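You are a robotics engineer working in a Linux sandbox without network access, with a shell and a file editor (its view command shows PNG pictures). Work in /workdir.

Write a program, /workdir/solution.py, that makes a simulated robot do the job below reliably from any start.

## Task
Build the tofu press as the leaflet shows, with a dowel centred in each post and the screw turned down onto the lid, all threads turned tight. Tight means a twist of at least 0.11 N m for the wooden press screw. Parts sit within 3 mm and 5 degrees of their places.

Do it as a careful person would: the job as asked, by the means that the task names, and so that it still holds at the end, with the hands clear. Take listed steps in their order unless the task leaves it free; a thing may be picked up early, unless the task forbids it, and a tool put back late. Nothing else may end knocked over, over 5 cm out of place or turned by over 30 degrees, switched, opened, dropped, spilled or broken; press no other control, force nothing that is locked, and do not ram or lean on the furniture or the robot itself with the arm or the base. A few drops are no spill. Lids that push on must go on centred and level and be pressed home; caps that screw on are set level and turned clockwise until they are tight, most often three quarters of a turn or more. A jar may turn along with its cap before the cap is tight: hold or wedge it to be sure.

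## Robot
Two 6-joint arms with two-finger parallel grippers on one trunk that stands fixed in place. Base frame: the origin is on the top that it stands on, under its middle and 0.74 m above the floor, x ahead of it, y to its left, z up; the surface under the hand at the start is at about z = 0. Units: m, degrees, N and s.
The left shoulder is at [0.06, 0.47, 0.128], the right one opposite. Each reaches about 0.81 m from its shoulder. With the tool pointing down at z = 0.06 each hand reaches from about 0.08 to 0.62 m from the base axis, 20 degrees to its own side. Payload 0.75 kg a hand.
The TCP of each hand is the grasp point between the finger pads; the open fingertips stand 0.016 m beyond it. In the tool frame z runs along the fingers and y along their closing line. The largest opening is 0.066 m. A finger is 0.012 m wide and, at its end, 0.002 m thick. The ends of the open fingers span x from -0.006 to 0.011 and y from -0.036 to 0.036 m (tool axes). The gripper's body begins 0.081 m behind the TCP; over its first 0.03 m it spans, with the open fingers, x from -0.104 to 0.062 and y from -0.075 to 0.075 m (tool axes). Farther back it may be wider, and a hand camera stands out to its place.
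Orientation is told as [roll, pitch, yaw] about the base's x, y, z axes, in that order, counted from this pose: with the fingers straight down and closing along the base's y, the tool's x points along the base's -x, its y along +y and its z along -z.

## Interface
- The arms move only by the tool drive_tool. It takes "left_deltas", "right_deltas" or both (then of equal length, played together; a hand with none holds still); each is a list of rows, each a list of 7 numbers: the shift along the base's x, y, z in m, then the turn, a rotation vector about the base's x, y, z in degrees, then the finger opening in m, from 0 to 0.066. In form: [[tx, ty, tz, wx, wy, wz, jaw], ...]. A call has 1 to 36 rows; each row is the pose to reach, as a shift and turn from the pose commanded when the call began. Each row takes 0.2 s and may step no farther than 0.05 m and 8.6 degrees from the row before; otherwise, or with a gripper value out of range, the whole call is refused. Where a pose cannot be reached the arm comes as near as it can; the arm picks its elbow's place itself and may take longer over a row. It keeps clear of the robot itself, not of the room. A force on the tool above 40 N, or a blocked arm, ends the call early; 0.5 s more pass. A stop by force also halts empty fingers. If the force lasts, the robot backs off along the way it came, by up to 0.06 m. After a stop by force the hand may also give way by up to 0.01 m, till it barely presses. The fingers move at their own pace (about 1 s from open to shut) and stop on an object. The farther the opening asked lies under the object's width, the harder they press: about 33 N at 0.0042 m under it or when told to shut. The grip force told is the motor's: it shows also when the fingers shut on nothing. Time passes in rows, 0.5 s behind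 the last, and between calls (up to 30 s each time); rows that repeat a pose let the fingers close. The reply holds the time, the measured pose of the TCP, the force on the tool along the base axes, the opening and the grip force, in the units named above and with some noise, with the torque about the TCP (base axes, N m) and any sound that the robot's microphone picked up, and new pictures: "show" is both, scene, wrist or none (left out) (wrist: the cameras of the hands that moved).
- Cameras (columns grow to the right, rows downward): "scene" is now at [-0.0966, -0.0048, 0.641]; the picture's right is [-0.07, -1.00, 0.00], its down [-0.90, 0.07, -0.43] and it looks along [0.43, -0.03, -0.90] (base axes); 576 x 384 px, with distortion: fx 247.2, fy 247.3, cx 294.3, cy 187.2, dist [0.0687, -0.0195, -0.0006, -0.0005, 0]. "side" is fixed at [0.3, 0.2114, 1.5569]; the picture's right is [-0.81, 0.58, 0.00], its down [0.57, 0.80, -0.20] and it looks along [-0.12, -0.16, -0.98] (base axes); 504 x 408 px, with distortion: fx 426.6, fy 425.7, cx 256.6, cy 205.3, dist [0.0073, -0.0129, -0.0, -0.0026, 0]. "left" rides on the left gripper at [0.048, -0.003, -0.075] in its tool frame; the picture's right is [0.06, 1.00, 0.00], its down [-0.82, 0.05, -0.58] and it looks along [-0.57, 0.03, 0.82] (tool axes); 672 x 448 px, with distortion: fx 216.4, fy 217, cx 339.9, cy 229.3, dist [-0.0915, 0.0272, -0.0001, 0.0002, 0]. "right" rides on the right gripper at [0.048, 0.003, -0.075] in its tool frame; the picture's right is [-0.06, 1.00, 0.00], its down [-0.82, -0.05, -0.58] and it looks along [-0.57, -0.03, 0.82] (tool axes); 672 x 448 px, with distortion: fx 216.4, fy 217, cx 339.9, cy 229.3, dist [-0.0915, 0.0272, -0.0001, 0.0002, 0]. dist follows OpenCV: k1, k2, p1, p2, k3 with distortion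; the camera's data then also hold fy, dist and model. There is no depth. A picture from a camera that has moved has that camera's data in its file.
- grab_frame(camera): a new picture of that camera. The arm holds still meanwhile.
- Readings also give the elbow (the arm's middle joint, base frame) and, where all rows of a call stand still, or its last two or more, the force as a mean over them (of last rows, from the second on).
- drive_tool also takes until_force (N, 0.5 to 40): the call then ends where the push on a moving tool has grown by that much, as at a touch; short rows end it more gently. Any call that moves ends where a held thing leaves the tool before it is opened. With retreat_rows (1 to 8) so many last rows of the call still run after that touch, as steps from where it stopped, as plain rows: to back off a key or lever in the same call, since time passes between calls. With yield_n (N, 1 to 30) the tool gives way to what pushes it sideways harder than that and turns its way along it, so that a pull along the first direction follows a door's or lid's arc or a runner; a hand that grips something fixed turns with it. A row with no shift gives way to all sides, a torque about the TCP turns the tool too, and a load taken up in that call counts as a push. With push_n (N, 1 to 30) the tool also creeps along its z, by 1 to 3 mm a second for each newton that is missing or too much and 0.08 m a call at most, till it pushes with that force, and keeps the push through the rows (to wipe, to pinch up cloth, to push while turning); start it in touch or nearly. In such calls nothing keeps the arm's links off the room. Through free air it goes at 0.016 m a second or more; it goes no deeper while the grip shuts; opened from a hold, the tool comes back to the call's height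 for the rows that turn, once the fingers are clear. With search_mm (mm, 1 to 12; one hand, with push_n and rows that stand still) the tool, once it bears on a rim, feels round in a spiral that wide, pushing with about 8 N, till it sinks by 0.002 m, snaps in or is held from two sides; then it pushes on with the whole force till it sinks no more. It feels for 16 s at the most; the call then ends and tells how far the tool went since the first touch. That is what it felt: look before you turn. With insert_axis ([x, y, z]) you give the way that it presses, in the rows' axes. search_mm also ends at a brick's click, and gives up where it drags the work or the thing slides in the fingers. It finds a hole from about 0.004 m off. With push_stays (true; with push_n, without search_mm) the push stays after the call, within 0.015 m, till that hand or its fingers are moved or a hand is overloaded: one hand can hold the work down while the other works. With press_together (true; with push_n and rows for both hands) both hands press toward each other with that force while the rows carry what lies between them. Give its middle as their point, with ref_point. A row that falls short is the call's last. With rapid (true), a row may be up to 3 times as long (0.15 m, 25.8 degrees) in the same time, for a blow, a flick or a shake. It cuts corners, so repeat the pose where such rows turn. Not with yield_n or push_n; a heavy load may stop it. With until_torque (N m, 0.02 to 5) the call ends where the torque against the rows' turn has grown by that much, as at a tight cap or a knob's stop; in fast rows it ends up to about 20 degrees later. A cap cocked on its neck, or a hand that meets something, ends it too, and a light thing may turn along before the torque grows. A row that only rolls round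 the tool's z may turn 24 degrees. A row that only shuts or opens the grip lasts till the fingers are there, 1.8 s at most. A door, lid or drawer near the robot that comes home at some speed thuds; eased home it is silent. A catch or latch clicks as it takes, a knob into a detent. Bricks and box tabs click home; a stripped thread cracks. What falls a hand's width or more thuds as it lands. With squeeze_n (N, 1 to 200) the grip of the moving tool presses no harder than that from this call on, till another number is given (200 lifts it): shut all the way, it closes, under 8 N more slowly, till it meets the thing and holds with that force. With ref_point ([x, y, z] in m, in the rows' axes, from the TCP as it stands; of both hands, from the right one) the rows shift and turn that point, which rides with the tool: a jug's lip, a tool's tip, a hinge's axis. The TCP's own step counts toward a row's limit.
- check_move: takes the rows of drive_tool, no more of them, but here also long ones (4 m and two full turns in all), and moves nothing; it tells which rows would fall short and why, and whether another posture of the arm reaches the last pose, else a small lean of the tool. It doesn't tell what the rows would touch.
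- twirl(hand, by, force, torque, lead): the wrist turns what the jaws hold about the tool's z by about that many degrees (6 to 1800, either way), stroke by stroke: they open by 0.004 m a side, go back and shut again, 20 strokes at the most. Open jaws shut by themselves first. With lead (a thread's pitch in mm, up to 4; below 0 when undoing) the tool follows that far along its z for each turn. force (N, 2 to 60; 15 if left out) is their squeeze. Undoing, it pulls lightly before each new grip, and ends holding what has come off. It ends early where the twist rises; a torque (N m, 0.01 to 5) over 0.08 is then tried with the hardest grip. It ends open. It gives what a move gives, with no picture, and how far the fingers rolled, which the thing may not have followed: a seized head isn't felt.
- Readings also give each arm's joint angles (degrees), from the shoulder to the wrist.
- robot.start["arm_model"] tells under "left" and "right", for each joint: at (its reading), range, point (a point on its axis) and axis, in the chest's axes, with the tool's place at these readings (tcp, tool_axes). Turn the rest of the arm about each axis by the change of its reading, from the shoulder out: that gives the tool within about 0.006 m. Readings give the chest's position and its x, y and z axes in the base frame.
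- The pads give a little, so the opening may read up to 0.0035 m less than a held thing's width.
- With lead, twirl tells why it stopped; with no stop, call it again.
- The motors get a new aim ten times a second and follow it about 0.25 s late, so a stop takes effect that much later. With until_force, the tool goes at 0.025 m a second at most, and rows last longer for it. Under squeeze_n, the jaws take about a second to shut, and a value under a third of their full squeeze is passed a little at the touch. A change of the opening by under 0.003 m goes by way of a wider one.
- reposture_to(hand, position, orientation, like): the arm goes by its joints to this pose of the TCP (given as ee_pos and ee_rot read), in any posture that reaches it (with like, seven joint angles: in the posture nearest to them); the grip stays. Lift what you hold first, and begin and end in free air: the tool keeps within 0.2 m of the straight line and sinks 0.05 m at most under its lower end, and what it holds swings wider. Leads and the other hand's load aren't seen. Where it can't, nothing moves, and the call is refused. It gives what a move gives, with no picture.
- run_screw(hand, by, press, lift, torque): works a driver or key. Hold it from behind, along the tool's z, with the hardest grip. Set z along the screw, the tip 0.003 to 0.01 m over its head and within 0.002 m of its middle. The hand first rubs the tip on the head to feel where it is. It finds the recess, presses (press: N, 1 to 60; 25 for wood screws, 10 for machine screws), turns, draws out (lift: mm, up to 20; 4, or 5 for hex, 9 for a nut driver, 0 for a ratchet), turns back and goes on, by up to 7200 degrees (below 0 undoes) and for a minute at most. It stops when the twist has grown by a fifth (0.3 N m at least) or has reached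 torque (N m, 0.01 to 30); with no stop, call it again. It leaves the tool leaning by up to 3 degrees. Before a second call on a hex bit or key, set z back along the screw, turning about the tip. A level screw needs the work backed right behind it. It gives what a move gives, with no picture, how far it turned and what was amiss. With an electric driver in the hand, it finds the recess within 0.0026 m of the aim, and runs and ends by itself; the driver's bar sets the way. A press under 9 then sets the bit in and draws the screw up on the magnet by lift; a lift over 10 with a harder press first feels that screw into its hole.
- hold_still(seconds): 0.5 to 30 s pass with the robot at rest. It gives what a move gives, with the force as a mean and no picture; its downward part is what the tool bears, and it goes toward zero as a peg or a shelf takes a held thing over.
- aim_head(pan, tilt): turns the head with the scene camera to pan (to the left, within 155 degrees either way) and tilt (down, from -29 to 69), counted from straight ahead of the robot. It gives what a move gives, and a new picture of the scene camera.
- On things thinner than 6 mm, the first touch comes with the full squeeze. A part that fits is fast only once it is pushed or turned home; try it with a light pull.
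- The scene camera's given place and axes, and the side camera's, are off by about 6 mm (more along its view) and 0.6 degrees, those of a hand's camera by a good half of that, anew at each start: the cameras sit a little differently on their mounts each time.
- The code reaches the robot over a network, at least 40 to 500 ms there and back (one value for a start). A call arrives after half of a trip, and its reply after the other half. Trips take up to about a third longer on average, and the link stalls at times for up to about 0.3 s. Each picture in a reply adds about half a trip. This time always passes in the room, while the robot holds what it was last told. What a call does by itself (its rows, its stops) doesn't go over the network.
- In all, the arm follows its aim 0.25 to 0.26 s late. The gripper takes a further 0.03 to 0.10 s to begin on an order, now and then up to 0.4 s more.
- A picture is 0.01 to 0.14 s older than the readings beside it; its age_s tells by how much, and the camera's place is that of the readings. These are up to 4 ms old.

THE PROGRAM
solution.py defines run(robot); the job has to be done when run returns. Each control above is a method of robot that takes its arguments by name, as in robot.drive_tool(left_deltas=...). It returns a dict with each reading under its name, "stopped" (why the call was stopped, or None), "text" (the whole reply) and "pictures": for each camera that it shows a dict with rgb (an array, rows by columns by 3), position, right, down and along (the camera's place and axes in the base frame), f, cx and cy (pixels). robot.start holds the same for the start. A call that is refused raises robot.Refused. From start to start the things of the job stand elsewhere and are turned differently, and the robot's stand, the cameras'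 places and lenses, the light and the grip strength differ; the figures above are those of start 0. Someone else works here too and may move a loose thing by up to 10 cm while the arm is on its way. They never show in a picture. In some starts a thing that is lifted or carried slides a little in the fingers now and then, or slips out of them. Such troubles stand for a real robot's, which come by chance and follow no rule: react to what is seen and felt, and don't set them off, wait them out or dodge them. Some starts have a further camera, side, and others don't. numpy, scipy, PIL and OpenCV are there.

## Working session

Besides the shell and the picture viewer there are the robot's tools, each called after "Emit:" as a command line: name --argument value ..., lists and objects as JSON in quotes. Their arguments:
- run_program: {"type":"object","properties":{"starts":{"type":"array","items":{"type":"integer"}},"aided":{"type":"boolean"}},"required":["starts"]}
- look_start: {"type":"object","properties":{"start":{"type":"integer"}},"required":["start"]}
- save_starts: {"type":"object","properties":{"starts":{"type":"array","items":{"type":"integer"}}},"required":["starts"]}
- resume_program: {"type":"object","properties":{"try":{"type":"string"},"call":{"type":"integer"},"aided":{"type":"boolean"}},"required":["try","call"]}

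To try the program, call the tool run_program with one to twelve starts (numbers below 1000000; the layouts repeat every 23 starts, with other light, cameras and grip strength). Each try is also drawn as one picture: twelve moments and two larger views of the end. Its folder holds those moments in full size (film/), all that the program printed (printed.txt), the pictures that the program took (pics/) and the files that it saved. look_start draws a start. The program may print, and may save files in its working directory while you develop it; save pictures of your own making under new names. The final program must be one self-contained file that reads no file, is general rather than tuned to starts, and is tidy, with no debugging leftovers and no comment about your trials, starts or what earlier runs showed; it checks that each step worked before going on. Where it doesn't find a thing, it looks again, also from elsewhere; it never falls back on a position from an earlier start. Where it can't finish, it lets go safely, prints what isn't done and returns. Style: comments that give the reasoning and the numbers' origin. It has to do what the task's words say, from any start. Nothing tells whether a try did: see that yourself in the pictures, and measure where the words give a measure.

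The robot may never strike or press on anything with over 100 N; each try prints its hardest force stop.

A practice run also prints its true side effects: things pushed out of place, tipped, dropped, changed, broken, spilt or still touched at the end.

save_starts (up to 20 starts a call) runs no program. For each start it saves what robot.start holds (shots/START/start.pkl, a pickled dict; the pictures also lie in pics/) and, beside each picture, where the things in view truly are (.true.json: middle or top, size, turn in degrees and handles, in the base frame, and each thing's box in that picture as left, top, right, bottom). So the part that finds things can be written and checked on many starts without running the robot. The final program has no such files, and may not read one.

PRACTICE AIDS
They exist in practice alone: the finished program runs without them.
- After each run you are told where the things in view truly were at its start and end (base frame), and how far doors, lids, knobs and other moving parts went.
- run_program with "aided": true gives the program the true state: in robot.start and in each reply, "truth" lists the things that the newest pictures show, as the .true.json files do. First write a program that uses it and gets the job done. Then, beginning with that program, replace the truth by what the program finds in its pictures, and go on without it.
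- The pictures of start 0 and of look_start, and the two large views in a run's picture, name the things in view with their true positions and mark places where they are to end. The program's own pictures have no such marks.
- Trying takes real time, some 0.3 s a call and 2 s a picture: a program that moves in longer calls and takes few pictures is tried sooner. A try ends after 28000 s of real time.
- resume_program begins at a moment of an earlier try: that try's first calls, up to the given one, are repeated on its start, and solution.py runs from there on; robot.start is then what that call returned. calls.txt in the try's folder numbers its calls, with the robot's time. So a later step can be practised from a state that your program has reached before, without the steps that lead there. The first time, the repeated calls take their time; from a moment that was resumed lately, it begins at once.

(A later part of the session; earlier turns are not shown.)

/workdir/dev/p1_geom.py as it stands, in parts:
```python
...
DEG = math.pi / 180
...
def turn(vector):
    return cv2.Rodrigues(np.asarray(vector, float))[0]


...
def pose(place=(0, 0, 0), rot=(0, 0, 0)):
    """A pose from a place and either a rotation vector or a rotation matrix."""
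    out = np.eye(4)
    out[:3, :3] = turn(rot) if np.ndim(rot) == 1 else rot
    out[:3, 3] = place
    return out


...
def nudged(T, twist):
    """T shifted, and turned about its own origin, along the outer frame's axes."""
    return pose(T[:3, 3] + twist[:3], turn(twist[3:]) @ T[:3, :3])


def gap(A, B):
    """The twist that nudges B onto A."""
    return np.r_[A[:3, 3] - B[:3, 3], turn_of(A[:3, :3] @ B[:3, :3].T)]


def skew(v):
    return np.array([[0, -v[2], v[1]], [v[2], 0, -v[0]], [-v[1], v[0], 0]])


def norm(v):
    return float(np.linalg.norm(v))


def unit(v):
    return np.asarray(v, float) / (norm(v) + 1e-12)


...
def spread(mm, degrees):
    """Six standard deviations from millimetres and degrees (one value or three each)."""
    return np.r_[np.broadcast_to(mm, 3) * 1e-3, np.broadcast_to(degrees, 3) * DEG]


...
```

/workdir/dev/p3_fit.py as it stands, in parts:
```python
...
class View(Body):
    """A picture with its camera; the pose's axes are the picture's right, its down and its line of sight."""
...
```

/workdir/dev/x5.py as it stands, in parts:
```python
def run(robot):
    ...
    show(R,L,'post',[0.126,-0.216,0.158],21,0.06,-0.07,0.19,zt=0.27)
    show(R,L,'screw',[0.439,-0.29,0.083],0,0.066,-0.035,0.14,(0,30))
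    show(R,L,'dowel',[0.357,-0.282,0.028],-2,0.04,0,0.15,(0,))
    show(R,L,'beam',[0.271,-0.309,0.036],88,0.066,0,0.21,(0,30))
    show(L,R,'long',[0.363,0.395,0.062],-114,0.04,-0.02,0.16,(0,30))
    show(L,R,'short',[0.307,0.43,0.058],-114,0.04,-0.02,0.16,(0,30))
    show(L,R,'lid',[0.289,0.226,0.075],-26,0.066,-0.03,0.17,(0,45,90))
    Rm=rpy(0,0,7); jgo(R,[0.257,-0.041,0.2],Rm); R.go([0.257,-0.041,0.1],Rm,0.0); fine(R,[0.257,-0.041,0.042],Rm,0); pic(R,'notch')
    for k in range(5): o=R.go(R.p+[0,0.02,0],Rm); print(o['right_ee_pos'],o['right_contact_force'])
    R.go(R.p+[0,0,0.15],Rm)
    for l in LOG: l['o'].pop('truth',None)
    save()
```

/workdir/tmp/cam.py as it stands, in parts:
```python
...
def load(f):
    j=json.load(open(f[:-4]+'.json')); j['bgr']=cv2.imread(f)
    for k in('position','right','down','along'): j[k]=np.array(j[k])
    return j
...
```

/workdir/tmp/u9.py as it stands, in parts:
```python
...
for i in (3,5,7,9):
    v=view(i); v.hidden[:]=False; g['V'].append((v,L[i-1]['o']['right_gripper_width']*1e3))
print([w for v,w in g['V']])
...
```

View /workdir/tmp/a.png

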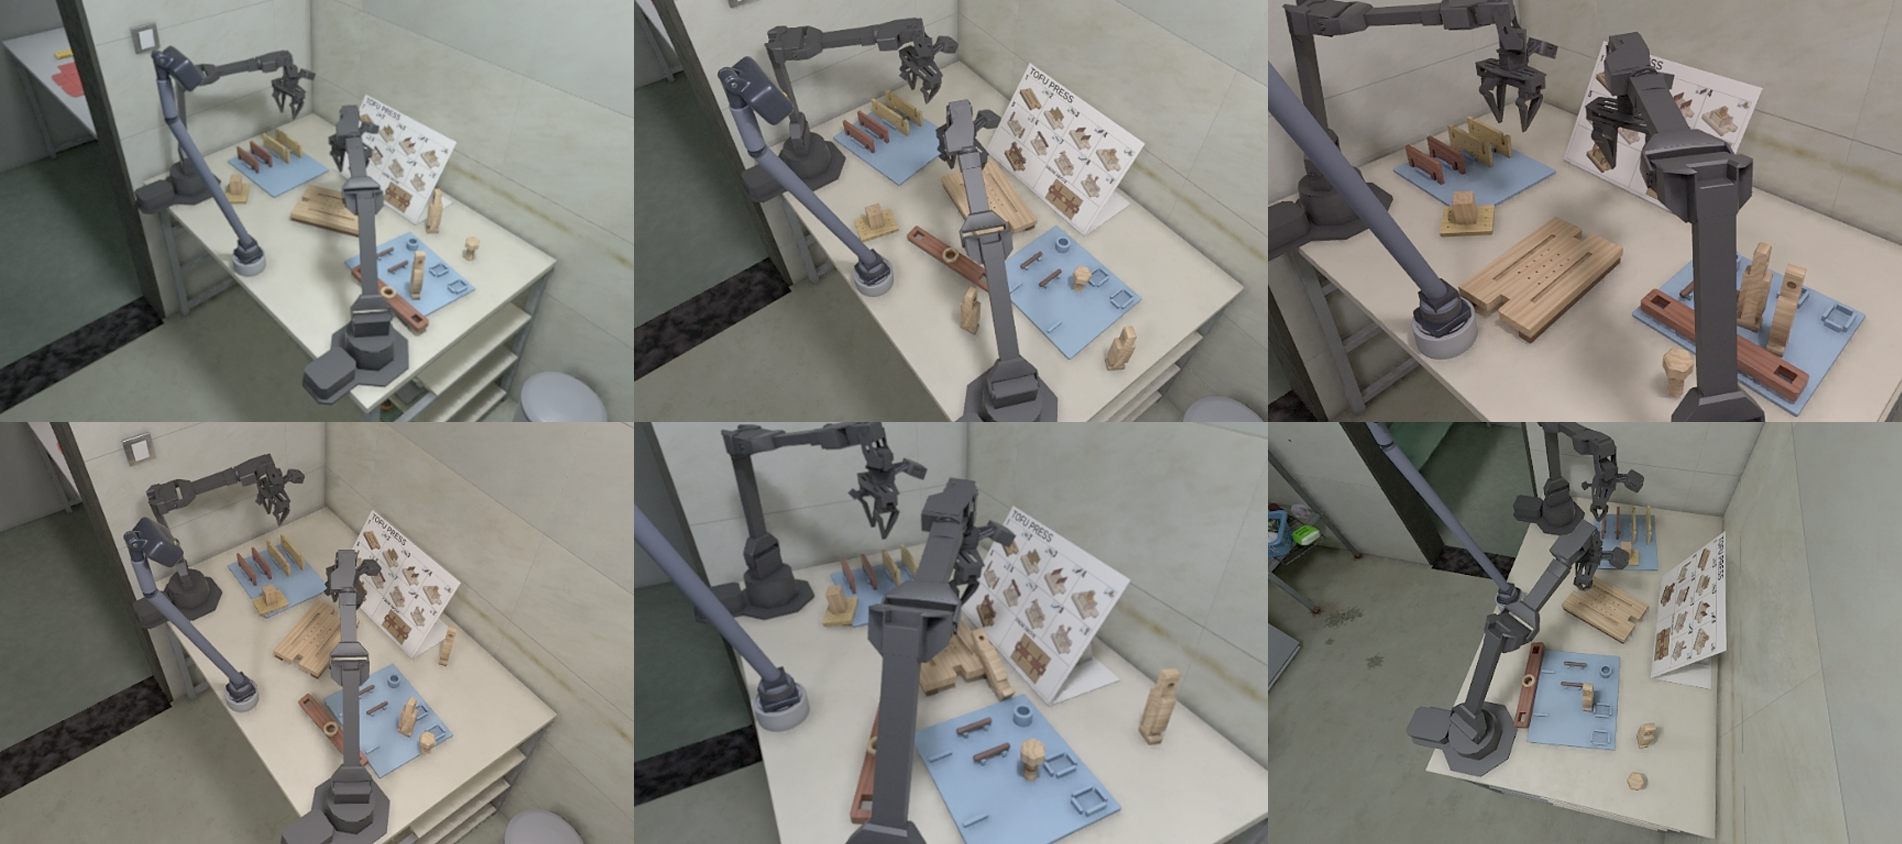

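```bash
cd /workdir && cat tmp/t3.py; cat dev/x4.py; python3 - <<'E'
import json
for s in range(23):
    T={}
    for c in('scene','side','left','right'):
        for t in json.load(open(f'/workdir/shots/{s}/pics/000_{c}.true.json'))['things']: T[(t['name'],tuple(t['centre']))]=t
    print(s,[(t['centre'][:2],t['yaw'],t['tilt']) for t in T.values() if 'leaflet' in t['name']],[(t['centre'][:2],t['yaw']) for t in T.values() if 'base' in t['name']], len(T))
E
```

```text
from dv import *
exec(open('dev/k0.py').read().replace('class A','class A_').replace('E=np.array','EE=np.array').replace('@E\n','@EE\n').replace('@E.T','@EE.T'))
out=pickle.load(open('tmp/cal3.pkl','rb'))
def chain(h,q):
    A=Rz(q[0]); p1=SH[h]; p2=p1+A@Ry(q[1]+A0)@[0,0,L1]
    F=A@Ry(q[1]+q[2]-np.pi/2); p3=p2+F@[L2,0,0]
    R=F@Rx(q[3])@Ry(q[4])@Rx(q[5])@EE
    ax=[Z,A@Y,A@Y,F@X,F@Rx(q[3])@Y,R[:,2]]; pt=[p1,p1,p2,p3,p3,p3]
    return ax,pt,R
U=np.array([1e3]*3+[57.3]*3)
for s,(Tb,rec) in out.items():
  for h in('right','left'):
    rs=[r for r in rec if r[0]==h]
    Yv=[];F={k:[] for k in('off','cam','base','grav','back','mount','gain','len')}; qp=None
    for r in rs:
        q,qc,T0,T=r[2:6]; ax,pt,R=chain(h,q); c=T0[:3,3]
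        J=np.array([np.r_[np.cross(a,c-p),a] for a,p in zip(ax,pt)]).T
        Yv.append(gap(T,T0)); F['off'].append(J*DEG); F['cam'].append(np.kron(np.eye(2),R)*spread(1,1))
        F['base'].append(np.array([np.r_[X,0,0,0]*1e-3,np.r_[Y,0,0,0]*1e-3,np.r_[np.cross(Z,c-Tb[:3,3]),Z]*DEG]).T)
        ms=[(0.8,(pt[1]+pt[2])/2,1),(0.9,(pt[2]+pt[3])/2,2),(0.9,pt[3]+R[:,2]*0.09,5)]
        g=np.array([sum(np.cross(p-pt[j],-Z*9.81*m)@ax[j] for m,p,k in ms if k>=j) for j in range(6)])
        F['grav'].append(J*g*DEG)
        sg=np.tanh((q-qp)/DEG/0.3) if qp is not None else np.zeros(6); qp=q
        F['back'].append(J*sg*DEG)
        F['mount'].append(np.array([np.r_[np.cross(a,c-pt[0]),a]*DEG for a in (X,Y)]+[np.r_[a,0,0,0]*1e-3 for a in (X,Y,Z)]).T)
        F['gain'].append(J*(q-np.radians([0,20,60,0,90,0]))*DEG)
        F['len'].append(np.array([np.r_[unit(pt[2]-pt[1]),0,0,0],np.r_[ax[3],0,0,0]]).T*1e-3)
    Yv=np.array(Yv); print(s,h,'raw mean',(Yv*U).mean(0),'sd',(Yv*U).std(0))
    W=1/spread(1,0.2)
    for keys in (['off','cam','base'],['off','cam','base','grav'],['off','cam','base','grav','back'],['off','cam','base','grav','back','gain'],['off','cam','base','grav','back','gain','mount','len']):
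        A=np.concatenate([np.array(F[k]) for k in keys],2); pr=np.concatenate([np.broadcast_to({'off':3,'cam':[3,3,3,.4,.4,.4],'base':.3,'grav':2,'back':1,'mount':[.5,.5,3,3,3],'gain':1,'len':2}[k],F[k][0].shape[1]) for k in keys])
        Aw=(A*W[:,None]).reshape(-1,A.shape[2]); x=np.linalg.solve(Aw.T@Aw+np.diag(1/pr**2),Aw.T@(Yv*W).ravel())
        print('   ',keys[-1],((Yv-A@x)*U).std(0))
        if keys[-1]=='gain':
            i=0;t=''
            for k in keys: n=F[k][0].shape[1]; t+=f'{k} {x[i:i+n]} '; i+=n
    print('   ',t)
    if (s,h) in((19,'left'),(10,'left')):
        for r,e in list(zip(rs,(Yv-A@x)*U))[:32]:
            if np.abs(e[:3]).max()>2.2: print('      base',r[1],np.degrees(r[2]).round(),e,np.round(r[6],2))
def ok(h,p,R):
    w=p-R[:,2]*L3-SH[h]
    if np.linalg.norm(w)>0.585: return False
    q=np.degrees(ik(h,p,R))
    return q[1]>-15 and q[1]<66 and 25<q[4]<122 and abs(q[5])<165 and abs(q[3])<100
def jgo(a,p,R,**kw):
    q0=ik(a.h,a.p,a.R);q1=ik(a.h,np.array(p),R)
    n=int(max(2,np.ceil(np.abs(q1-q0).max()/0.065)))
    P=[fk(a.h,q0+(q1-q0)*k/n) for k in range(1,n+1)]+[(np.array(p),R)]
    while len(P)>34: a.rows(P[:30]);P=P[30:]
    return a.rows(P,**kw)
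def run(robot):
    L=A(robot,'left');R=A(robot,'right')
    L.R=rpy(0,0,0);R.R=rpy(0,0,0)
    T={}
    for t in robot.start['truth']: T.setdefault(t['name'],[]).append(t)
    LOG.append(dict(tag='truth',T=T))
    b=np.array(T['tofu press base'][0]['centre'])+[0,0,0.02]
    jgo(L,[0.38,0.4,0.3],rpy(0,0,0))
    rng=np.random.default_rng(1)
    for a in (R,L):
        n=0
        while n<22:
            p=np.array([rng.uniform(0.15,0.45),b[1]+rng.uniform(-0.25,0.25),rng.uniform(0.2,0.28)])
            Rm=rpy(rng.uniform(-35,35),rng.uniform(-35,35),rng.uniform(-180,180))
            c=p+Rm@[0.048,0,-0.075]; v=Rm.T@(b-c)
            if not ok(a.h,p,Rm): continue
            if not 0.05<-v[0]/v[2]<0.5 or abs(v[1]/v[2])>0.6: continue
            jgo(a,p,Rm,show='wrist',tag='pic'); n+=1
            if n%4==0:
                for k in range(2):
                    a.go(a.p+rng.uniform(-0.008,0.008,3),a.R,show='wrist',tag='pic2')
        jgo(a,[0.38,0.4 if a is L else -0.4,0.3],rpy(0,0,0))
    for l in LOG:
        if 'o' in l: l['o'].pop('truth',None)
    save()
0 [([0.631, 0.112], -90.0, 0)] [([0.371, -0.027], 7.0)] 15
1 [([0.625, 0.015], -90.0, 0)] [([0.359, 0.014], 119.0)] 15
2 [([0.625, -0.017], -89.0, 0)] [([0.389, 0.017], 79.0)] 15
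3 [([0.629, 0.049], -91.0, 0)] [([0.199, -0.027], 5.0)] 15
4 [([0.614, 0.027], -89.0, 0)] [([0.313, 0.05], -157.0)] 15
5 [([0.59, -0.022], -91.0, 0)] [([0.364, 0.032], 87.0)] 15
6 [([0.622, -0.024], -88.0, 0)] [([0.405, 0.026], -95.0)] 15
7 [([0.624, 0.026], -89.0, 0)] [([0.339, 0.042], 158.0)] 15
8 [([0.623, 0.004], -88.0, 0)] [([0.356, 0.089], 170.0)] 15
9 [] [([0.256, 0.014], -100.0)] 14
10 [([0.567, -0.01], -94.0, 0)] [([0.29, 0.034], 12.0)] 15
11 [([0.629, 0.05], -91.0, 0)] [([0.378, 0.007], -89.0)] 15
12 [([0.605, 0.035], -90.0, 0)] [([0.213, 0.058], 104.0)] 15
13 [([0.627, -0.021], -92.0, 0)] [([0.306, 0.032], 149.0)] 15
14 [] [([0.199, 0.077], -96.0)] 14
15 [([0.63, 0.029], -91.0, 0)] [([0.403, 0.042], 99.0)] 15
16 [([0.618, 0.032], -89.0, 0)] [([0.288, 0.029], -64.0)] 15
17 [([0.568, 0.058], -91.0, 0)] [([0.218, 0.069], 147.0)] 15
18 [([0.599, 0.112], -94.0, 0)] [([0.305, 0.043], -82.0)] 15
19 [([0.58, 0.057], -90.0, 0)] [([0.325, 0.039], 6.0)] 15
20 [([0.63, 0.038], -91.0, 0)] [([0.4, -0.005], -77.0)] 15
21 [([0.625, 0.015], -90.0, 0)] [([0.216, -0.038], 180.0)] 15
22 [([0.554, -0.045], -95.0, 0)] [([0.302, 0.083], -84.0)] 15
```

```bash
cd /workdir && python3 - <<'E'
import pickle,numpy as np
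for s in (0,1,17,30):
    d=pickle.load(open(f'shots/{s}/start.pkl','rb')); a=d['arm_model']['left']; print(d['chest position'],a if s==0 else [j['point'] for j in a['joints']][:2] if 'joints' in a else '')
E
cat > dev/p4_arm.py <<'E'


# ---------------------------------------------------------------- the arms

# Link lengths and the bend of the upper arm, worked out from robot.start["arm_model"].
UPPER, FORE, WRIST, CRANK = 0.30594, 0.3, 0.1997, math.atan2(0.06, 0.3)
FLANGE = np.array([[0, 0, 1.0], [0, 1, 0], [-1, 0, 0]])
DOWN = np.diag([-1.0, 1, -1])
# The joint ranges, less room for the friction lead; the wrist stays bent, away from its singular pose.
LOWEST = np.array([-150, -75, 28, -150, 12, -168]) * DEG
HIGHEST = np.array([150, 65, 168, 150, 121, 168]) * DEG
OPEN = 0.066


def spin(axis, angles):
    """Rotation matrices about one of the base's axes, for an array of angles."""
    K, angles = skew(axis), np.asarray(angles)[..., None, None]
    return np.eye(3) + np.sin(angles) * K + (1 - np.cos(angles)) * (K @ K)


def forward(shoulder, q):
    """The tool's pose, the elbow and the wrist for joint angles (any leading dimensions)."""
    waist = spin(Z, q[..., 0])
    elbow = shoulder + UPPER * (waist @ spin(Y, q[..., 1] + CRANK))[..., 2]
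    fore = waist @ spin(Y, q[..., 1] + q[..., 2] - math.pi / 2)
    wrist = elbow + FORE * fore[..., 0]
    T = np.zeros(q.shape[:-1] + (4, 4))
    T[..., :3, :3] = fore @ spin(X, q[..., 3]) @ spin(Y, q[..., 4]) @ spin(X, q[..., 5]) @ FLANGE
    T[..., :3, 3], T[..., 3, 3] = wrist + WRIST * T[..., :3, 2], 1
    return T, elbow, wrist


def inverse(shoulder, T):
    """The joint angles, elbow up. Beyond reach the arm comes out straight, which is outside the range above."""
    w = T[..., :3, 3] - WRIST * T[..., :3, 2] - shoulder
    d = np.linalg.norm(w, axis=-1)
    rise = np.arccos(np.clip((UPPER ** 2 + d * d - FORE ** 2) / (2 * UPPER * d), -1, 1))
    bend = np.arccos(np.clip((d * d - UPPER ** 2 - FORE ** 2) / (2 * UPPER * FORE), -1, 1))
    waist = np.arctan2(w[..., 1], w[..., 0])
    lean = np.arctan2(np.hypot(w[..., 0], w[..., 1]), w[..., 2]) - rise - CRANK
    fore = spin(Z, waist) @ spin(Y, lean + bend + CRANK - math.pi / 2)
    M = np.swapaxes(fore, -1, -2) @ T[..., :3, :3] @ FLANGE.T
    return np.stack([waist, lean, bend + CRANK, np.arctan2(M[..., 1, 0], -M[..., 2, 0]),
                     np.arccos(np.clip(M[..., 0, 0], -1, 1)), np.arctan2(M[..., 0, 1], M[..., 0, 2])], -1)


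def leeway(q):
    """How far the joint that is nearest to the end of its range is from it."""
    return np.minimum(q - LOWEST, HIGHEST - q).min(-1)


def moments(q):
    """The weight's moments about the joints in N m, with about 0.9 kg each in upper arm, forearm and hand."""
    q = q * [0, 1, 1, 1, 1, 1]
    T, elbow, wrist = forward(np.zeros(3), q)
    hand = 0.09 * T[..., :3, 2]
    fore = (wrist - elbow) / FORE
    twist = np.cross(hand, -Z)
    about_elbow = 1.5 * (wrist - elbow)[..., 0] + hand[..., 0]
    pitch_axis = np.cross(fore, hand) / (np.linalg.norm(np.cross(fore, hand), axis=-1, keepdims=True) + 1e-9)
    return 9 * np.stack([0 * about_elbow, about_elbow + 2.5 * elbow[..., 0], about_elbow, (twist * fore).sum(-1),
                         (twist * pitch_axis).sum(-1), 0 * about_elbow], -1)


class Arm:
    """One arm. Joint angles are the ones read at the motors; poses are where the tool truly is, as far as known."""

    # Friction holds each joint this far behind its command, whichever way it goes (measured, degrees).
    LAG = np.array([0.15, 0.7, 0.55, 0.05, 0.35, 0.25]) * DEG

    def __init__(self, robot, name):
        self.robot, self.name, self.side = robot, name, 1 if name == "left" else -1
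        self.shoulder = np.array([0.0598, 0.47 * self.side, 0.1281])
        self.offsets, self.sag = np.zeros(6), np.zeros(6)
        self.drift = np.eye(4)
        self.lead = np.array([-self.LAG, self.LAG])
        self.jaw, self.held = OPEN, None
        self.read(robot.start)
        self.command, self.sure = self.q.copy(), False
        self.mount = inv(forward(self.shoulder, self.q)[0]) @ View(robot.start["pictures"][name]).T

    def read(self, reply):
        rot = Rotation.from_euler("xyz", reply[self.name + "_ee_rot"], degrees=True).as_matrix() @ DOWN
        self.q = inverse(self.shoulder, pose(reply[self.name + "_ee_pos"], rot))
        self.width = reply[self.name + "_gripper_width"]
        self.force = np.array(reply[self.name + "_contact_force"])

    def true_joints(self, q):
        return q + self.offsets + self.sag * moments(q)

    def tool_at(self, q):
        return self.drift @ forward(self.shoulder, self.true_joints(q))[0]

    @property
    def tool(self):
        return self.tool_at(self.q)

    def joints_for(self, T):
        wanted = inverse(self.shoulder, inv(self.drift) @ T) - self.offsets
        return wanted - self.sag * moments(wanted - self.sag * moments(wanted))

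    def commands(self, path, trust=1.0):
        """Commands that lead each joint along the path by as much as its friction holds it back."""
        middle, band = self.lead.mean(0), (self.lead[1] - self.lead[0]) / 2
        steps = np.diff(np.vstack([self.q, path]), axis=0)
        return path + middle + band * trust * np.sign(steps) * (np.abs(steps) > 0.01 * DEG)

    def learn(self, before):
        """After a free move, what a joint is left behind by is its friction and droop in that direction."""
        for joint in np.flatnonzero(np.abs(self.q - before) > 0.6 * DEG):
            way = int(self.q[joint] > before[joint])
            miss = self.command[joint] - self.q[joint] - self.lead[way, joint]
            self.lead[way, joint] += 0.6 * np.clip(miss, -0.3 * DEG, 0.3 * DEG)
E
cat > dev/k1.py <<'E'
import pickle
LOG=[]
def send(arm,qcs,**kw):
    path=[arm.command]
    for qc in qcs:
        a=path[-1]; g=gap(forward(arm.shoulder,qc)[0],forward(arm.shoulder,a)[0]); n=max(1,math.ceil(max(norm(g[:3])/0.045,norm(g[3:])/(7.5*DEG))))
        path+=[a+(qc-a)*k/n for k in range(1,n+1)]
    path=path[1:]
    while path:
        part,path=path[:20],path[20:]; T0=forward(arm.shoulder,arm.command)[0]
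        rows=[[float(x) for x in (*(gap(T,T0)/[1,1,1,DEG,DEG,DEG]),arm.jaw)] for T in forward(arm.shoulder,np.array(part))[0]]
        o=arm.robot.drive_tool(**{arm.name+'_deltas':rows},**({} if path else kw)); arm.read(o); arm.command=part[-1]
        if o['stopped'] or 'out of reach' in o['text']: print(o['text'][-300:]); arm.command=arm.q.copy(); break
    return o
def aim(eye,target,heading,mount):
    v=unit(np.array(target)-eye); h=np.array([math.cos(heading*DEG),math.sin(heading*DEG),0]); x=-unit(h-v*(h@v)); R=np.c_[x,np.cross(v,x),v]@turn(Y*8*DEG)
    return pose(np.array(eye)-R@mount[:3,3],R)
def jmove(arm,q,**kw):
    n=max(2,math.ceil(np.abs(q-arm.q).max()/(5*DEG))); P=arm.q+(q-arm.q)*(np.arange(1,n+1)/n)[:,None]; C=arm.commands(P); b=arm.q
    o=send(arm,list(C)+[C[-1]],**kw); arm.learn(b); return o
def sync(arm):
    T=forward(arm.shoulder,arm.q)[0]; e=Rotation.from_matrix(T[:3,:3]@DOWN).as_euler('xyz',degrees=True)
    o=arm.robot.reposture_to(hand=arm.name,position=[float(x) for x in T[:3,3]],orientation=[float(x) for x in e]); arm.command=arm.q.copy(); arm.read(o); return o
SURVEY=[((0.30,0.14,0.38),(0.30,0.02),-90),((0.20,0.17,0.38),(0.30,0.05),0),((0.42,0.20,0.36),(0.30,0.06),-150),((0.30,0.36,0.36),(0.30,0.08),-90),
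((0.30,0.30,0.42),(0.30,0.30),-90),((0.46,0.42,0.36),(0.33,0.40),-90),((0.38,0.33,0.38),(0.52,0.36),0),((0.27,0.36,0.40),(0.30,0.33),0),((0.30,0.24,0.38),(0.12,0.24),0),((0.16,0.24,0.36),(0.25,0.44),60)]
def survey_pose(arm,k):
    e,t,h=SURVEY[k]; s=arm.side
    return aim(np.array([e[0],e[1]*s,e[2]]),[t[0],t[1]*s,0.03],h*s,arm.mount)
def home(arm): return arm.joints_for(pose([0.33,0.44*arm.side,0.32],DOWN))
E
cat > tmp/v1.py <<'E'
import pickle
for f in ('p1_geom','p3_fit','p4_arm','k1'): exec(open(f'/workdir/dev/{f}.py').read())
PIXEL_ORIGIN=0
np.set_printoptions(precision=2,suppress=True,linewidth=200)
class Rb: start=pickle.load(open('shots/0/start.pkl','rb'))
for h in('left','right'):
    a=Arm(Rb,h); print(a.q/DEG,moments(a.q))
    for k in range(len(SURVEY)):
        T=survey_pose(a,k); q=a.joints_for(T); print(k,T[:3,3],q/DEG,round(leeway(q)/DEG),forward(a.shoulder,q)[1],np.abs(forward(a.shoulder,q)[0]-T).max().round(5))
    print(home(a)/DEG)
E
python3 tmp/v1.py
```

```text
[-0.0002, -0.0001, 0.1281] {'at': [50.83, 12.39, 0.0, 63.24, 0.04, 105.3, 50.57], 'range': [[-175.0, 175.0], [-104.0, 70.0], [0.0, 0.0], [2.0, 178.0], [-175.0, 175.0], [-105.0, 126.0], [-175.0, 175.0]], 'point': [[0.06, 0.47, -0.048], [0.06, 0.47, 0.0], [0.06, 0.47, 0.0], [0.1374, 0.375, 0.2803], [0.2598, 0.2248, 0.3299], [0.321, 0.1497, 0.3547], [0.3199, 0.151, 0.25]], 'axis': [[0.0, 0.0, -1.0], [0.7752, 0.6317, 0.0], [0.0, 0.0, 0.0], [0.7752, 0.6317, 0.0], [-0.6119, 0.751, -0.2481], [0.7753, 0.6316, -0.0006], [0.0107, -0.0122, 0.9999]], 'slides': [False, False, False, False, False, False, False], 'tcp': [0.3189, 0.1521, 0.155], 'tool_axes': [[-0.9999, 0.0037, 0.01], [0.0039, 0.9999, 0.0122], [-0.0099, 0.0122, -0.9999]]}
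[-0.0, -0.0, 0.1279] 
[-0.0, -0.0001, 0.1278] 
[-0.0, 0.0001, 0.128] 
[-50.8   12.34  63.34  -0.02 105.25 -50.6 ] [ 0.    6.67  3.91  0.   -0.01  0.  ]
0 [0.3  0.08 0.31] [-55.48  18.79  48.03  -6.36 104.06  32.49] 17 [0.15 0.34 0.39] 0.0
1 [0.26 0.15 0.31] [-55.96  -8.36  85.37  -4.47  83.31 -57.4 ] 38 [0.07 0.46 0.43] 0.0
2 [0.37 0.15 0.31] [-36.24  16.74  55.17 -22.78 105.39 108.92] 16 [0.18 0.38 0.4 ] 0.0
3 [0.3  0.28 0.32] [-19.1  -18.22  96.94 -30.34  89.64  67.93] 31 [0.03 0.48 0.43] 0.0
4 [0.3  0.26 0.34] [-43.99  -0.37  69.33   6.42 116.47  48.61] 5 [0.1  0.43 0.43] 0.0
5 [0.43 0.38 0.29] [-13.6   23.28  49.22  -0.37 129.5   77.12] -8 [0.23 0.43 0.38] 0.0
6 [0.44 0.34 0.32] [-23.72   4.23  68.55   9.93  96.37 -21.09] 25 [0.13 0.44 0.42] 0.0
7 [0.31 0.36 0.32] [-20.11 -12.18  85.45  -5.8  108.23 -21.72] 13 [0.06 0.47 0.43] 0.0
8 [0.3  0.24 0.29] [-32.89  12.05  69.38 -23.06 126.91 -42.19] -6 [0.16 0.4  0.41] 0.0
9 [0.19 0.31 0.31] [ -67.45  -17.39   95.81   20.33  118.91 -119.4 ] 2 [0.05 0.5  0.43] 0.0
[ -6.34 -14.22  87.55   0.   106.67  -6.34]
[ 53.67  26.37  52.     0.01 102.62  53.47] [ 0.    8.16  3.95 -0.   -0.01  0.  ]
0 [ 0.3  -0.08  0.32] [ 55.4   18.88  47.68   6.38 104.33 -32.52] 17 [ 0.15 -0.34  0.39] 0.0
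1 [ 0.26 -0.15  0.31] [55.94 -8.47 85.31  4.47 83.48 57.39] 38 [ 0.07 -0.46  0.43] 0.0
2 [ 0.37 -0.15  0.31] [  36.18   16.93   54.68   22.81  105.69 -108.85] 15 [ 0.18 -0.38  0.4 ] 0.0
3 [ 0.3  -0.28  0.32] [ 18.91 -18.17  96.74  30.38  89.86 -68.01] 31 [ 0.03 -0.48  0.43] 0.0
4 [ 0.3  -0.26  0.34] [ 43.93  -0.23  68.94  -6.44 116.71 -48.69] 4 [ 0.1  -0.43  0.43] 0.0
5 [ 0.43 -0.38  0.29] [ 13.57  23.57  48.58   0.36 129.85 -77.16] -9 [ 0.23 -0.43  0.38] 0.0
6 [ 0.44 -0.34  0.32] [23.71  4.18 68.41 -9.93 96.55 21.04] 24 [ 0.13 -0.44  0.42] 0.0
7 [ 0.31 -0.36  0.32] [ 20.03 -12.18  85.23   5.81 108.45  21.66] 13 [ 0.06 -0.47  0.43] 0.0
8 [ 0.3  -0.24  0.29] [ 32.81  12.12  69.09  23.08 127.15  42.21] -6 [ 0.16 -0.4   0.41] 0.0
9 [ 0.19 -0.31  0.31] [ 67.61 -17.33  95.58 -20.31 119.12 119.5 ] 2 [ 0.05 -0.5   0.43] 0.0
[  6.34 -14.22  87.55   0.   106.67   6.34]
```

```bash
cd /workdir && python3 - <<'E'
s=open('dev/k1.py').read()
a=s.index('SURVEY=');b=s.index('def survey_pose')
s=s[:a]+'''SURVEY=[((0.30,0.16,0.38),(0.30,0.02),-90),((0.42,0.20,0.36),(0.30,0.06),-150),((0.30,0.36,0.36),(0.30,0.08),-90),((0.17,0.18,0.36),(0.30,0.05),0),((0.20,0.25,0.38),(0.15,0.22),0),
((0.20,0.36,0.38),(0.20,0.27),-90),((0.27,0.38,0.40),(0.32,0.33),0),((0.38,0.30,0.38),(0.52,0.32),0),((0.44,0.44,0.34),(0.44,0.36),-90),((0.30,0.50,0.38),(0.32,0.46),-90)]
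'''+s[b:]
open('dev/k1.py','w').write(s)
E
python3 tmp/v1.py | head -12
cat > dev/x6.py <<'E'
PIXEL_ORIGIN=0
np.set_printoptions(precision=2,suppress=True,linewidth=200)
def run(robot):
    arms=[Arm(robot,'left'),Arm(robot,'right')]
    for a in arms:
        q0=a.q.copy(); o=sync(a); print(a.name,'sync',(a.q-q0)/DEG,o['time_s'],o['text'][-200:].replace('\n','|')); jmove(a,home(a))
    for a in arms:
        for k in range(len(SURVEY)):
            q=a.joints_for(survey_pose(a,k)); o=jmove(a,q,show='wrist'); o.pop('truth',None); LOG.append(dict(h=a.name,q=a.q,w=a.width,pic=o['pictures'][a.name],t=o['time_s']))
        jmove(a,home(a)); print(a.lead/DEG)
    for c in robot.start['pictures']:
        if c in('scene','side'): LOG.append(dict(h=c,pic=robot.grab_frame(camera=c)['pictures'][c]))
    pickle.dump(LOG,open('log.pkl','wb'))
    if not FINE: return
    rng=np.random.default_rng(0); a=arms[1]; T0=pose([0.24,-0.02,0.2],turn(X*20*DEG)@DOWN); jmove(a,a.joints_for(T0))
    for k in range(14):
        T=nudged(T0,rng.normal(size=6)*spread(3,0.7)); q=a.joints_for(T); print('move',(q-a.q)/DEG)
        for it in range(3):
            b=a.q; C=a.commands(q[None]); o=send(a,[C[0]]*(2+k%3)); print('   e',(a.q-q)/DEG,(gap(a.tool,T)[:3]*1e3),round(o['time_s'],1)); a.learn(b)
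            if it==0 and k%2: a.read(robot.hold_still(seconds=3)); print('   h',(a.q-q)/DEG); break
    print(a.lead/DEG)
E
cat > build.sh <<'E'
#!/bin/bash
cd /workdir/dev && cat "$@" > ../solution.py && python3 -m py_compile ../solution.py
E
chmod +x build.sh; echo "FINE=1" > dev/flag.py; ./build.sh p1_geom.py p3_fit.py p4_arm.py k1.py flag.py x6.py
```

```text
[-50.8   12.34  63.34  -0.02 105.25 -50.6 ] [ 0.    6.67  3.91  0.   -0.01  0.  ]
0 [0.3  0.1  0.32] [-53.36  13.14  56.3   -8.3   99.31  34.49] 22 [0.14 0.37 0.41] 0.0
1 [0.37 0.15 0.31] [-36.24  16.74  55.17 -22.78 105.39 108.92] 16 [0.18 0.38 0.4 ] 0.0
2 [0.3  0.28 0.32] [-19.1  -18.22  96.94 -30.34  89.64  67.93] 31 [0.03 0.48 0.43] 0.0
3 [0.23 0.16 0.3 ] [-61.27 -15.72  96.52   0.71  74.67 -63.62] 46 [0.05 0.49 0.43] 0.0
4 [0.23 0.25 0.29] [-43.29  -9.88  90.03 -15.22 107.89 -46.28] 13 [0.07 0.46 0.43] 0.0
5 [0.2  0.3  0.31] [-45.11 -27.3  100.56  -4.63 102.15  43.73] 19 [0.   0.53 0.42] 0.0
6 [0.32 0.37 0.32] [-15.21 -14.72  87.52  -7.81 105.4  -17.38] 16 [0.04 0.47 0.43] 0.0
7 [0.44 0.31 0.32] [-27.35   6.67  65.32   9.19  97.07 -24.95] 24 [0.14 0.43 0.42] 0.0
8 [0.44 0.38 0.27] [-9.44  6.29 74.32 -6.45 98.27 79.57] 23 [0.15 0.45 0.42] 0.0
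9 [0.31 0.45 0.3 ] [ -5.13 -21.42  97.25   1.81 101.04  85.23] 20 [0.01 0.47 0.43] 0.0
[ -6.34 -14.22  87.55   0.   106.67  -6.34]
```

Emit:
run_program --starts '[0]'

```text
start 0: the program ran to its end; ended at 174 s after 70 calls; force stops 0; side effects: none; picture: runs/009_start0/film.png
truly, at the start (base frame, m): tofu press base middle [0.371, -0.027, 0.02], turned 7.0 degrees; long mould side middle [0.417, 0.371, 0.04], turned -114.0 degrees; short mould side middle [0.307, 0.43, 0.038], turned -114.0 degrees; press post middle [0.26, -0.521, 0.082], turned 94.0 degrees; beam dowel middle [0.36, -0.212, 0.024], turned -92.0 degrees; long mould side middle [0.363, 0.395, 0.04], turned -114.0 degrees; short mould side middle [0.252, 0.454, 0.038], turned -114.0 degrees; press post middle [0.126, -0.216, 0.082], turned 21.0 degrees; beam dowel middle [0.357, -0.282, 0.024], turned -92.0 degrees; mould lid middle [0.289, 0.226, 0.048], turned -116.0 degrees; press beam middle [0.271, -0.309, 0.033], turned -92.0 degrees; wooden press screw middle [0.439, -0.29, 0.049], turned 90.0 degrees; blue draining board middle [0.371, -0.314, 0.018], turned -92.0 degrees; blue draining board middle [0.308, 0.358, 0.011], turned -114.0 degrees; tofu press leaflet middle [0.631, 0.112, 0.133], turned -90.0 degrees
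truly, at the end (base frame, m): tofu press base middle [0.371, -0.027, 0.02], turned 7.0 degrees; long mould side middle [0.417, 0.371, 0.04], turned -114.0 degrees; short mould side middle [0.307, 0.43, 0.038], turned -114.0 degrees; press post middle [0.26, -0.521, 0.082], turned 94.0 degrees; beam dowel middle [0.36, -0.212, 0.024], turned -92.0 degrees; long mould side middle [0.363, 0.395, 0.04], turned -114.0 degrees; short mould side middle [0.252, 0.454, 0.038], turned -114.0 degrees; press post middle [0.126, -0.216, 0.082], turned 21.0 degrees; beam dowel middle [0.357, -0.282, 0.024], turned -92.0 degrees; mould lid middle [0.289, 0.226, 0.048], turned -116.0 degrees; press beam middle [0.271, -0.309, 0.033], turned -92.0 degrees; wooden press screw middle [0.439, -0.29, 0.049], turned 90.0 degrees; blue draining board middle [0.308, 0.358, 0.011], turned -114.0 degrees; blue draining board middle [0.371, -0.314, 0.018], turned -92.0 degrees; tofu press leaflet middle [0.631, 0.112, 0.133], turned -90.0 degrees
4 -0.03]
move [ 0.91 -1.66  2.67  0.14 -1.26  1.21]
   e [ 0.14  0.92  0.16 -0.15  0.15  0.06] [-0.72  0.16 -8.96] 118.5
   e [ 0.16  0.68 -0.4  -0.09 -0.01  0.15] [-0.02  2.46 -3.26] 120.1
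   e [ 0.2   0.51  0.66 -0.1  -0.36  0.15] [-1.52 -0.24 -8.06] 121.7
move [-1.31 -0.01 -1.66  1.24 -0.26 -2.03]
   e [ 0.28 -0.06  0.17 -0.1  -0.43  0.28] [-1.53  1.37 -0.11] 122.9
   h [ 0.27 -0.16  0.15 -0.1  -0.53  0.25]
move [-0.35  0.75 -0.99 -0.59  2.27  0.1 ]
   e [-0.04 -0.08  0.12  0.03 -0.19 -0.12] [0.29 0.02 0.13] 128.1
   e [-0.04 -0.05  0.04  0.03 -0.14 -0.12] [0.39 0.12 0.33] 129.6
   e [-0.04 -0.01 -0.04  0.03 -0.11 -0.11] [0.49 0.32 0.43] 130.9
move [ 0.3  -1.11  1.51  0.88 -0.98  0.03]
   e [-0.26  0.76  0.05  0.21  0.05 -0.02] [ 1.63  0.03 -6.62] 132.6
   h [-0.27  0.72  0.01  0.24  0.14 -0.13]
move [ 0.32 -1.2   0.29 -0.6  -0.87 -0.78]
   e [-0.14  0.74  0.03 -0.06  0.25  0.28] [ 1.26 -0.51 -6.75] 137.6
   e [-0.13  0.71 -0.4   0.06 -0.13 -0.11] [ 2.06  2.19 -3.25] 138.8
   e [-0.11  0.64  0.15 -0.05  0.01 -0.04] [ 1.06 -0.21 -6.35] 140.0
move [-1.02  1.69 -3.43  1.5   3.13 -1.03]
   e [-0.02  0.01  0.18 -0.19 -0.3   0.  ] [ 0.96 -0.04 -0.99] 141.4
   h [ 0.01 -0.    0.16 -0.24 -0.41  0.02]
move [ 0.57  0.37 -0.89 -1.47  0.61  1.69]
   e [-0.22 -0.01  0.01  0.23 -0.16 -0.1 ] [1.3  0.05 0.33] 146.8
   e [-0.16  0.26 -0.06 -0.26  0.29  0.06] [ 1.8  -1.25 -2.27] 148.4
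   e [-0.06  0.3   0.24 -0.11 -0.42  0.14] [ 1.3   0.45 -3.67] 150.1
move [ 1.26 -2.68  3.4  -0.61 -2.68  1.66]
   e [-0.32  0.8  -0.07  0.07  0.28 -0.15] [ 2.37 -0.59 -6.59] 151.2
   h [-0.2   0.57  0.27 -0.13 -0.02  0.05]
move [-0.7  -0.45 -1.37  1.02  2.37 -1.  ]
   e [ 0.12  0.09  0.12 -0.21 -0.04  0.26] [-0.39 -0.09 -1.62] 156.5
   e [-0.09  0.06 -0.31  0.24  0.21 -0.38] [0.21 0.51 1.38] 157.9
   e [-0.12  0.07  0.32  0.01 -0.21 -0.04] [ 0.81 -0.69 -2.32] 159.3
move [ 0.03  2.56 -3.68 -0.57  2.03 -0.44]
   e [ 0.    0.04 -0.31 -0.25  0.22  0.03] [0.85 0.04 1.3 ] 160.9
   h [-0.    0.06 -0.36 -0.2   0.16  0.01]
move [-0.07 -1.79  2.29  0.15 -1.08 -0.41]
   e [-0.16  0.44  0.02  0.14 -0.2   0.07] [ 1.39  0.75 -3.57] 165.9
   e [-0.12  0.3  -0.19  0.08  0.12 -0.05] [ 0.99  0.35 -1.47] 167.1
   e [-0.06  0.25 -0.11 -0.07 -0.09 -0.01] [ 1.09  0.65 -1.37] 168.3
move [ 0.89  0.62 -0.09 -0.21 -1.25  2.2 ]
   e [ 0.03  0.13 -0.11  0.21  0.02  0.17] [-0.65  0.79 -0.37] 169.7
   h [ 0.    0.18 -0.24  0.26  0.01  0.13]
[[-0.02 -1.36 -1.13  0.02 -0.18 -0.08]
 [ 0.11 -0.19 -0.23  0.25  0.23  0.09]]
```

```bash
cd /workdir && head -22 runs/009_start0/printed.txt; cat > tmp/v2.py <<'E'
import pickle
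for f in ('p1_geom','p3_fit','p4_arm'): exec(open(f'/workdir/dev/{f}.py').read())
np.set_printoptions(precision=2,suppress=True,linewidth=200)
for s in (10,16,19):
    L=pickle.load(open(f'runs/007_start{s}/log.pkl','rb'))
    for h in('left','right'):
        R=[l for l in L if l.get('h')==h]; q=np.array([l['q'] for l in R]); qc=np.array([l['qc'] for l in R]); d=np.diff(q,axis=0)/DEG; e=(qc-q)[1:]/DEG; M=moments(q[1:])
        out=''
        for j in range(6):
            k=(np.abs(d[:,j])>2)&(np.abs(e[:,j])<4); sg=np.sign(d[k,j]); m=M[k,j]
            A=np.c_[np.ones(k.sum()),sg]
            if j in(1,2,4): A=np.c_[A,m-m.mean(),sg*(np.abs(m)-np.abs(m).mean())]
            x=np.linalg.lstsq(A,e[k,j],rcond=None)[0]; out+=f' j{j} {x} r{np.std(e[k,j]-A@x):.2f}'
        print(s,h,out)
E
python3 tmp/v2.py
```

```text
left sync [-0.04  0.23  0.2   0.05 -0.22 -0.03] 1.0 , 51.9, 0.1, 102.8, 53.4]|right_elbow: [0.1696, -0.3175, 0.3709]|chest position: [-0.0002, -0.0001, 0.1281]|chest axes: [[1.0, 0.0, 0.0], [0.0, 1.0, 0.0], [0.0, 0.0, 1.0]]|head pan, tilt: [-4.2, 64.7]
right sync [-0.04  0.25  0.46  0.02 -0.07 -0.04] 4.8 , 52.3, 0.1, 102.6, 53.4]|right_elbow: [0.1695, -0.3205, 0.3673]|chest position: [-0.0002, -0.0001, 0.1281]|chest axes: [[1.0, 0.0, 0.0], [0.0, 1.0, 0.0], [0.0, 0.0, 1.0]]|head pan, tilt: [-4.2, 64.7]
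[[-0.13 -0.6  -0.99 -0.12 -0.04 -0.16]
 [-0.06 -0.01 -0.3   0.19  0.16  0.11]]
[[ 0.13 -0.82 -0.96 -0.2  -0.03  0.06]
 [ 0.09 -0.05  0.23  0.13  0.05  0.25]]
move [-0.08 -0.5   0.32 -0.34 -0.29 -0.48]
   e [ 0.16  0.45  0.17 -0.03  0.11  0.25] [-1.38  0.1  -5.02] 109.2
   e [ 0.15  0.44  0.08 -0.11 -0.05  0.22] [-0.68  0.7  -4.22] 110.4
   e [ 0.16  0.44 -0.11 -0.08  0.05  0.24] [-0.68  1.1  -3.12] 111.7
move [-0.16  1.01 -1.4  -0.52  0.8   0.17]
   e [ 0.17 -0.16  0.38 -0.27 -0.45 -0.05] [-0.51  0.06 -0.69] 113.1
   h [ 0.17 -0.08  0.19 -0.28 -0.34 -0.03]
move [ 0.91 -1.66  2.67  0.14 -1.26  1.21]
   e [ 0.14  0.92  0.16 -0.15  0.15  0.06] [-0.72  0.16 -8.96] 118.5
   e [ 0.16  0.68 -0.4  -0.09 -0.01  0.15] [-0.02  2.46 -3.26] 120.1
   e [ 0.2   0.51  0.66 -0.1  -0.36  0.15] [-1.52 -0.24 -8.06] 121.7
move [-1.31 -0.01 -1.66  1.24 -0.26 -2.03]
   e [ 0.28 -0.06  0.17 -0.1  -0.43  0.28] [-1.53  1.37 -0.11] 122.9
   h [ 0.27 -0.16  0.15 -0.1  -0.53  0.25]
move [-0.35  0.75 -0.99 -0.59  2.27  0.1 ]
   e [-0.04 -0.08  0.12  0.03 -0.19 -0.12] [0.29 0.02 0.13] 128.1
10 left  j0 [0.01 0.13] r0.16 j1 [-0.97  0.62 -0.3  -0.02] r0.17 j2 [ 0.93  0.1  -1.37  0.83] r0.38 j3 [-0.11  0.22] r0.30 j4 [-1.04 -0.04 -0.67  2.32] r0.31 j5 [0.08 0.32] r0.50
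10 right  j0 [0.1  0.12] r0.11 j1 [-1.05  0.78 -0.31  0.03] r0.34 j2 [ 1.65  0.36 -2.36  0.42] r0.49 j3 [-0.09  0.15] r0.34 j4 [-2.05  0.13 -0.36 -0.08] r0.47 j5 [0.11 0.03] r0.77
16 left  j0 [0.02 0.16] r0.11 j1 [-1.04  0.68 -0.26 -0.03] r0.16 j2 [ 1.11  0.15 -2.38 -0.21] r0.45 j3 [-0.07  0.18] r0.29 j4 [-1.17  0.07 -1.06 -0.67] r0.29 j5 [0.06 0.28] r0.44
16 right  j0 [0.04 0.1 ] r0.13 j1 [-0.9   0.83 -0.3   0.04] r0.32 j2 [ 1.43  0.4  -1.69 -0.17] r0.39 j3 [-0.07  0.24] r0.32 j4 [-1.8   0.13 -0.73  0.31] r0.39 j5 [0.1  0.04] r0.67
19 left  j0 [0.01 0.09] r0.14 j1 [-0.96  0.61 -0.22 -0.02] r0.29 j2 [ 0.96  0.25 -1.71 -0.15] r0.56 j3 [-0.06  0.23] r0.31 j4 [-1.06  0.04 -0.49  0.89] r0.46 j5 [0.14 0.1 ] r0.48
19 right  j0 [0.1  0.04] r0.15 j1 [-0.96  0.78 -0.48 -0.17] r0.38 j2 [ 1.5   0.21 -5.21  2.54] r0.48 j3 [-0.14  0.23] r0.28 j4 [-2.2  -0.22 -1.74 -3.04] r0.58 j5 [0.14 0.01] r0.80
```

```bash
cd /workdir && cat > dev/x7.py <<'E'
PIXEL_ORIGIN=0
np.set_printoptions(precision=2,suppress=True,linewidth=200)
def run(robot):
    a=Arm(robot,'right'); sync(a); sg=np.array([1,1,-1,1,1,1])
    def rec(tag,o): LOG.append(dict(tag=tag,t=o['time_s'],qc=a.command.copy(),q=a.q.copy(),j=o['right_joint angles'],f=a.force))
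    for P,T0 in enumerate((pose([0.24,-0.02,0.2],turn(X*20*DEG)@DOWN),pose([0.3,-0.3,0.15],DOWN))):
        q0=a.joints_for(T0); jmove(a,q0)
        for x in list(np.arange(0,2.1,.25))+list(np.arange(1.75,-2.1,-.25))+list(np.arange(-1.75,1.1,.25)): rec(f'tri{P}',send(a,[q0+sg*x*DEG]*2))
        for x in (3,-3,1.5,-1.5,3,3.5,4.5):
            rec(f'step{P}',send(a,[q0+sg*x*DEG]))
            for s in (0.5,1,3): o=robot.hold_still(seconds=s); a.read(o); rec(f'step{P}',o)
    pickle.dump(LOG,open('log.pkl','wb'))
E
./build.sh p1_geom.py p3_fit.py p4_arm.py k1.py x7.py
```

```text
(no output)
```

Emit:
run_program --starts '[0]'

```text
start 0: the program ran to its end; ended at 207 s after 133 calls; force stops 0; side effects: none; picture: runs/010_start0/film.png
truly, at the start (base frame, m): tofu press base middle [0.371, -0.027, 0.02], turned 7.0 degrees; long mould side middle [0.417, 0.371, 0.04], turned -114.0 degrees; short mould side middle [0.307, 0.43, 0.038], turned -114.0 degrees; press post middle [0.26, -0.521, 0.082], turned 94.0 degrees; beam dowel middle [0.36, -0.212, 0.024], turned -92.0 degrees; long mould side middle [0.363, 0.395, 0.04], turned -114.0 degrees; short mould side middle [0.252, 0.454, 0.038], turned -114.0 degrees; press post middle [0.126, -0.216, 0.082], turned 21.0 degrees; beam dowel middle [0.357, -0.282, 0.024], turned -92.0 degrees; mould lid middle [0.289, 0.226, 0.048], turned -116.0 degrees; press beam middle [0.271, -0.309, 0.033], turned -92.0 degrees; wooden press screw middle [0.439, -0.29, 0.049], turned 90.0 degrees; blue draining board middle [0.371, -0.314, 0.018], turned -92.0 degrees; blue draining board middle [0.308, 0.358, 0.011], turned -114.0 degrees; tofu press leaflet middle [0.631, 0.112, 0.133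], turned -90.0 degrees
truly, at the end (base frame, m): tofu press base middle [0.371, -0.027, 0.02], turned 7.0 degrees; long mould side middle [0.417, 0.371, 0.04], turned -114.0 degrees; short mould side middle [0.307, 0.43, 0.038], turned -114.0 degrees; press post middle [0.26, -0.521, 0.082], turned 94.0 degrees; beam dowel middle [0.36, -0.212, 0.024], turned -92.0 degrees; long mould side middle [0.363, 0.395, 0.04], turned -114.0 degrees; short mould side middle [0.252, 0.454, 0.038], turned -114.0 degrees; press post middle [0.126, -0.216, 0.082], turned 21.0 degrees; beam dowel middle [0.357, -0.282, 0.024], turned -92.0 degrees; mould lid middle [0.289, 0.226, 0.048], turned -116.0 degrees; press beam middle [0.271, -0.309, 0.033], turned -92.0 degrees; wooden press screw middle [0.439, -0.29, 0.049], turned 90.0 degrees; blue draining board middle [0.371, -0.314, 0.018], turned -92.0 degrees; blue draining board middle [0.308, 0.358, 0.011], turned -114.0 degrees; tofu press leaflet middle [0.631, 0.112, 0.133], turned -90.0 degrees
```

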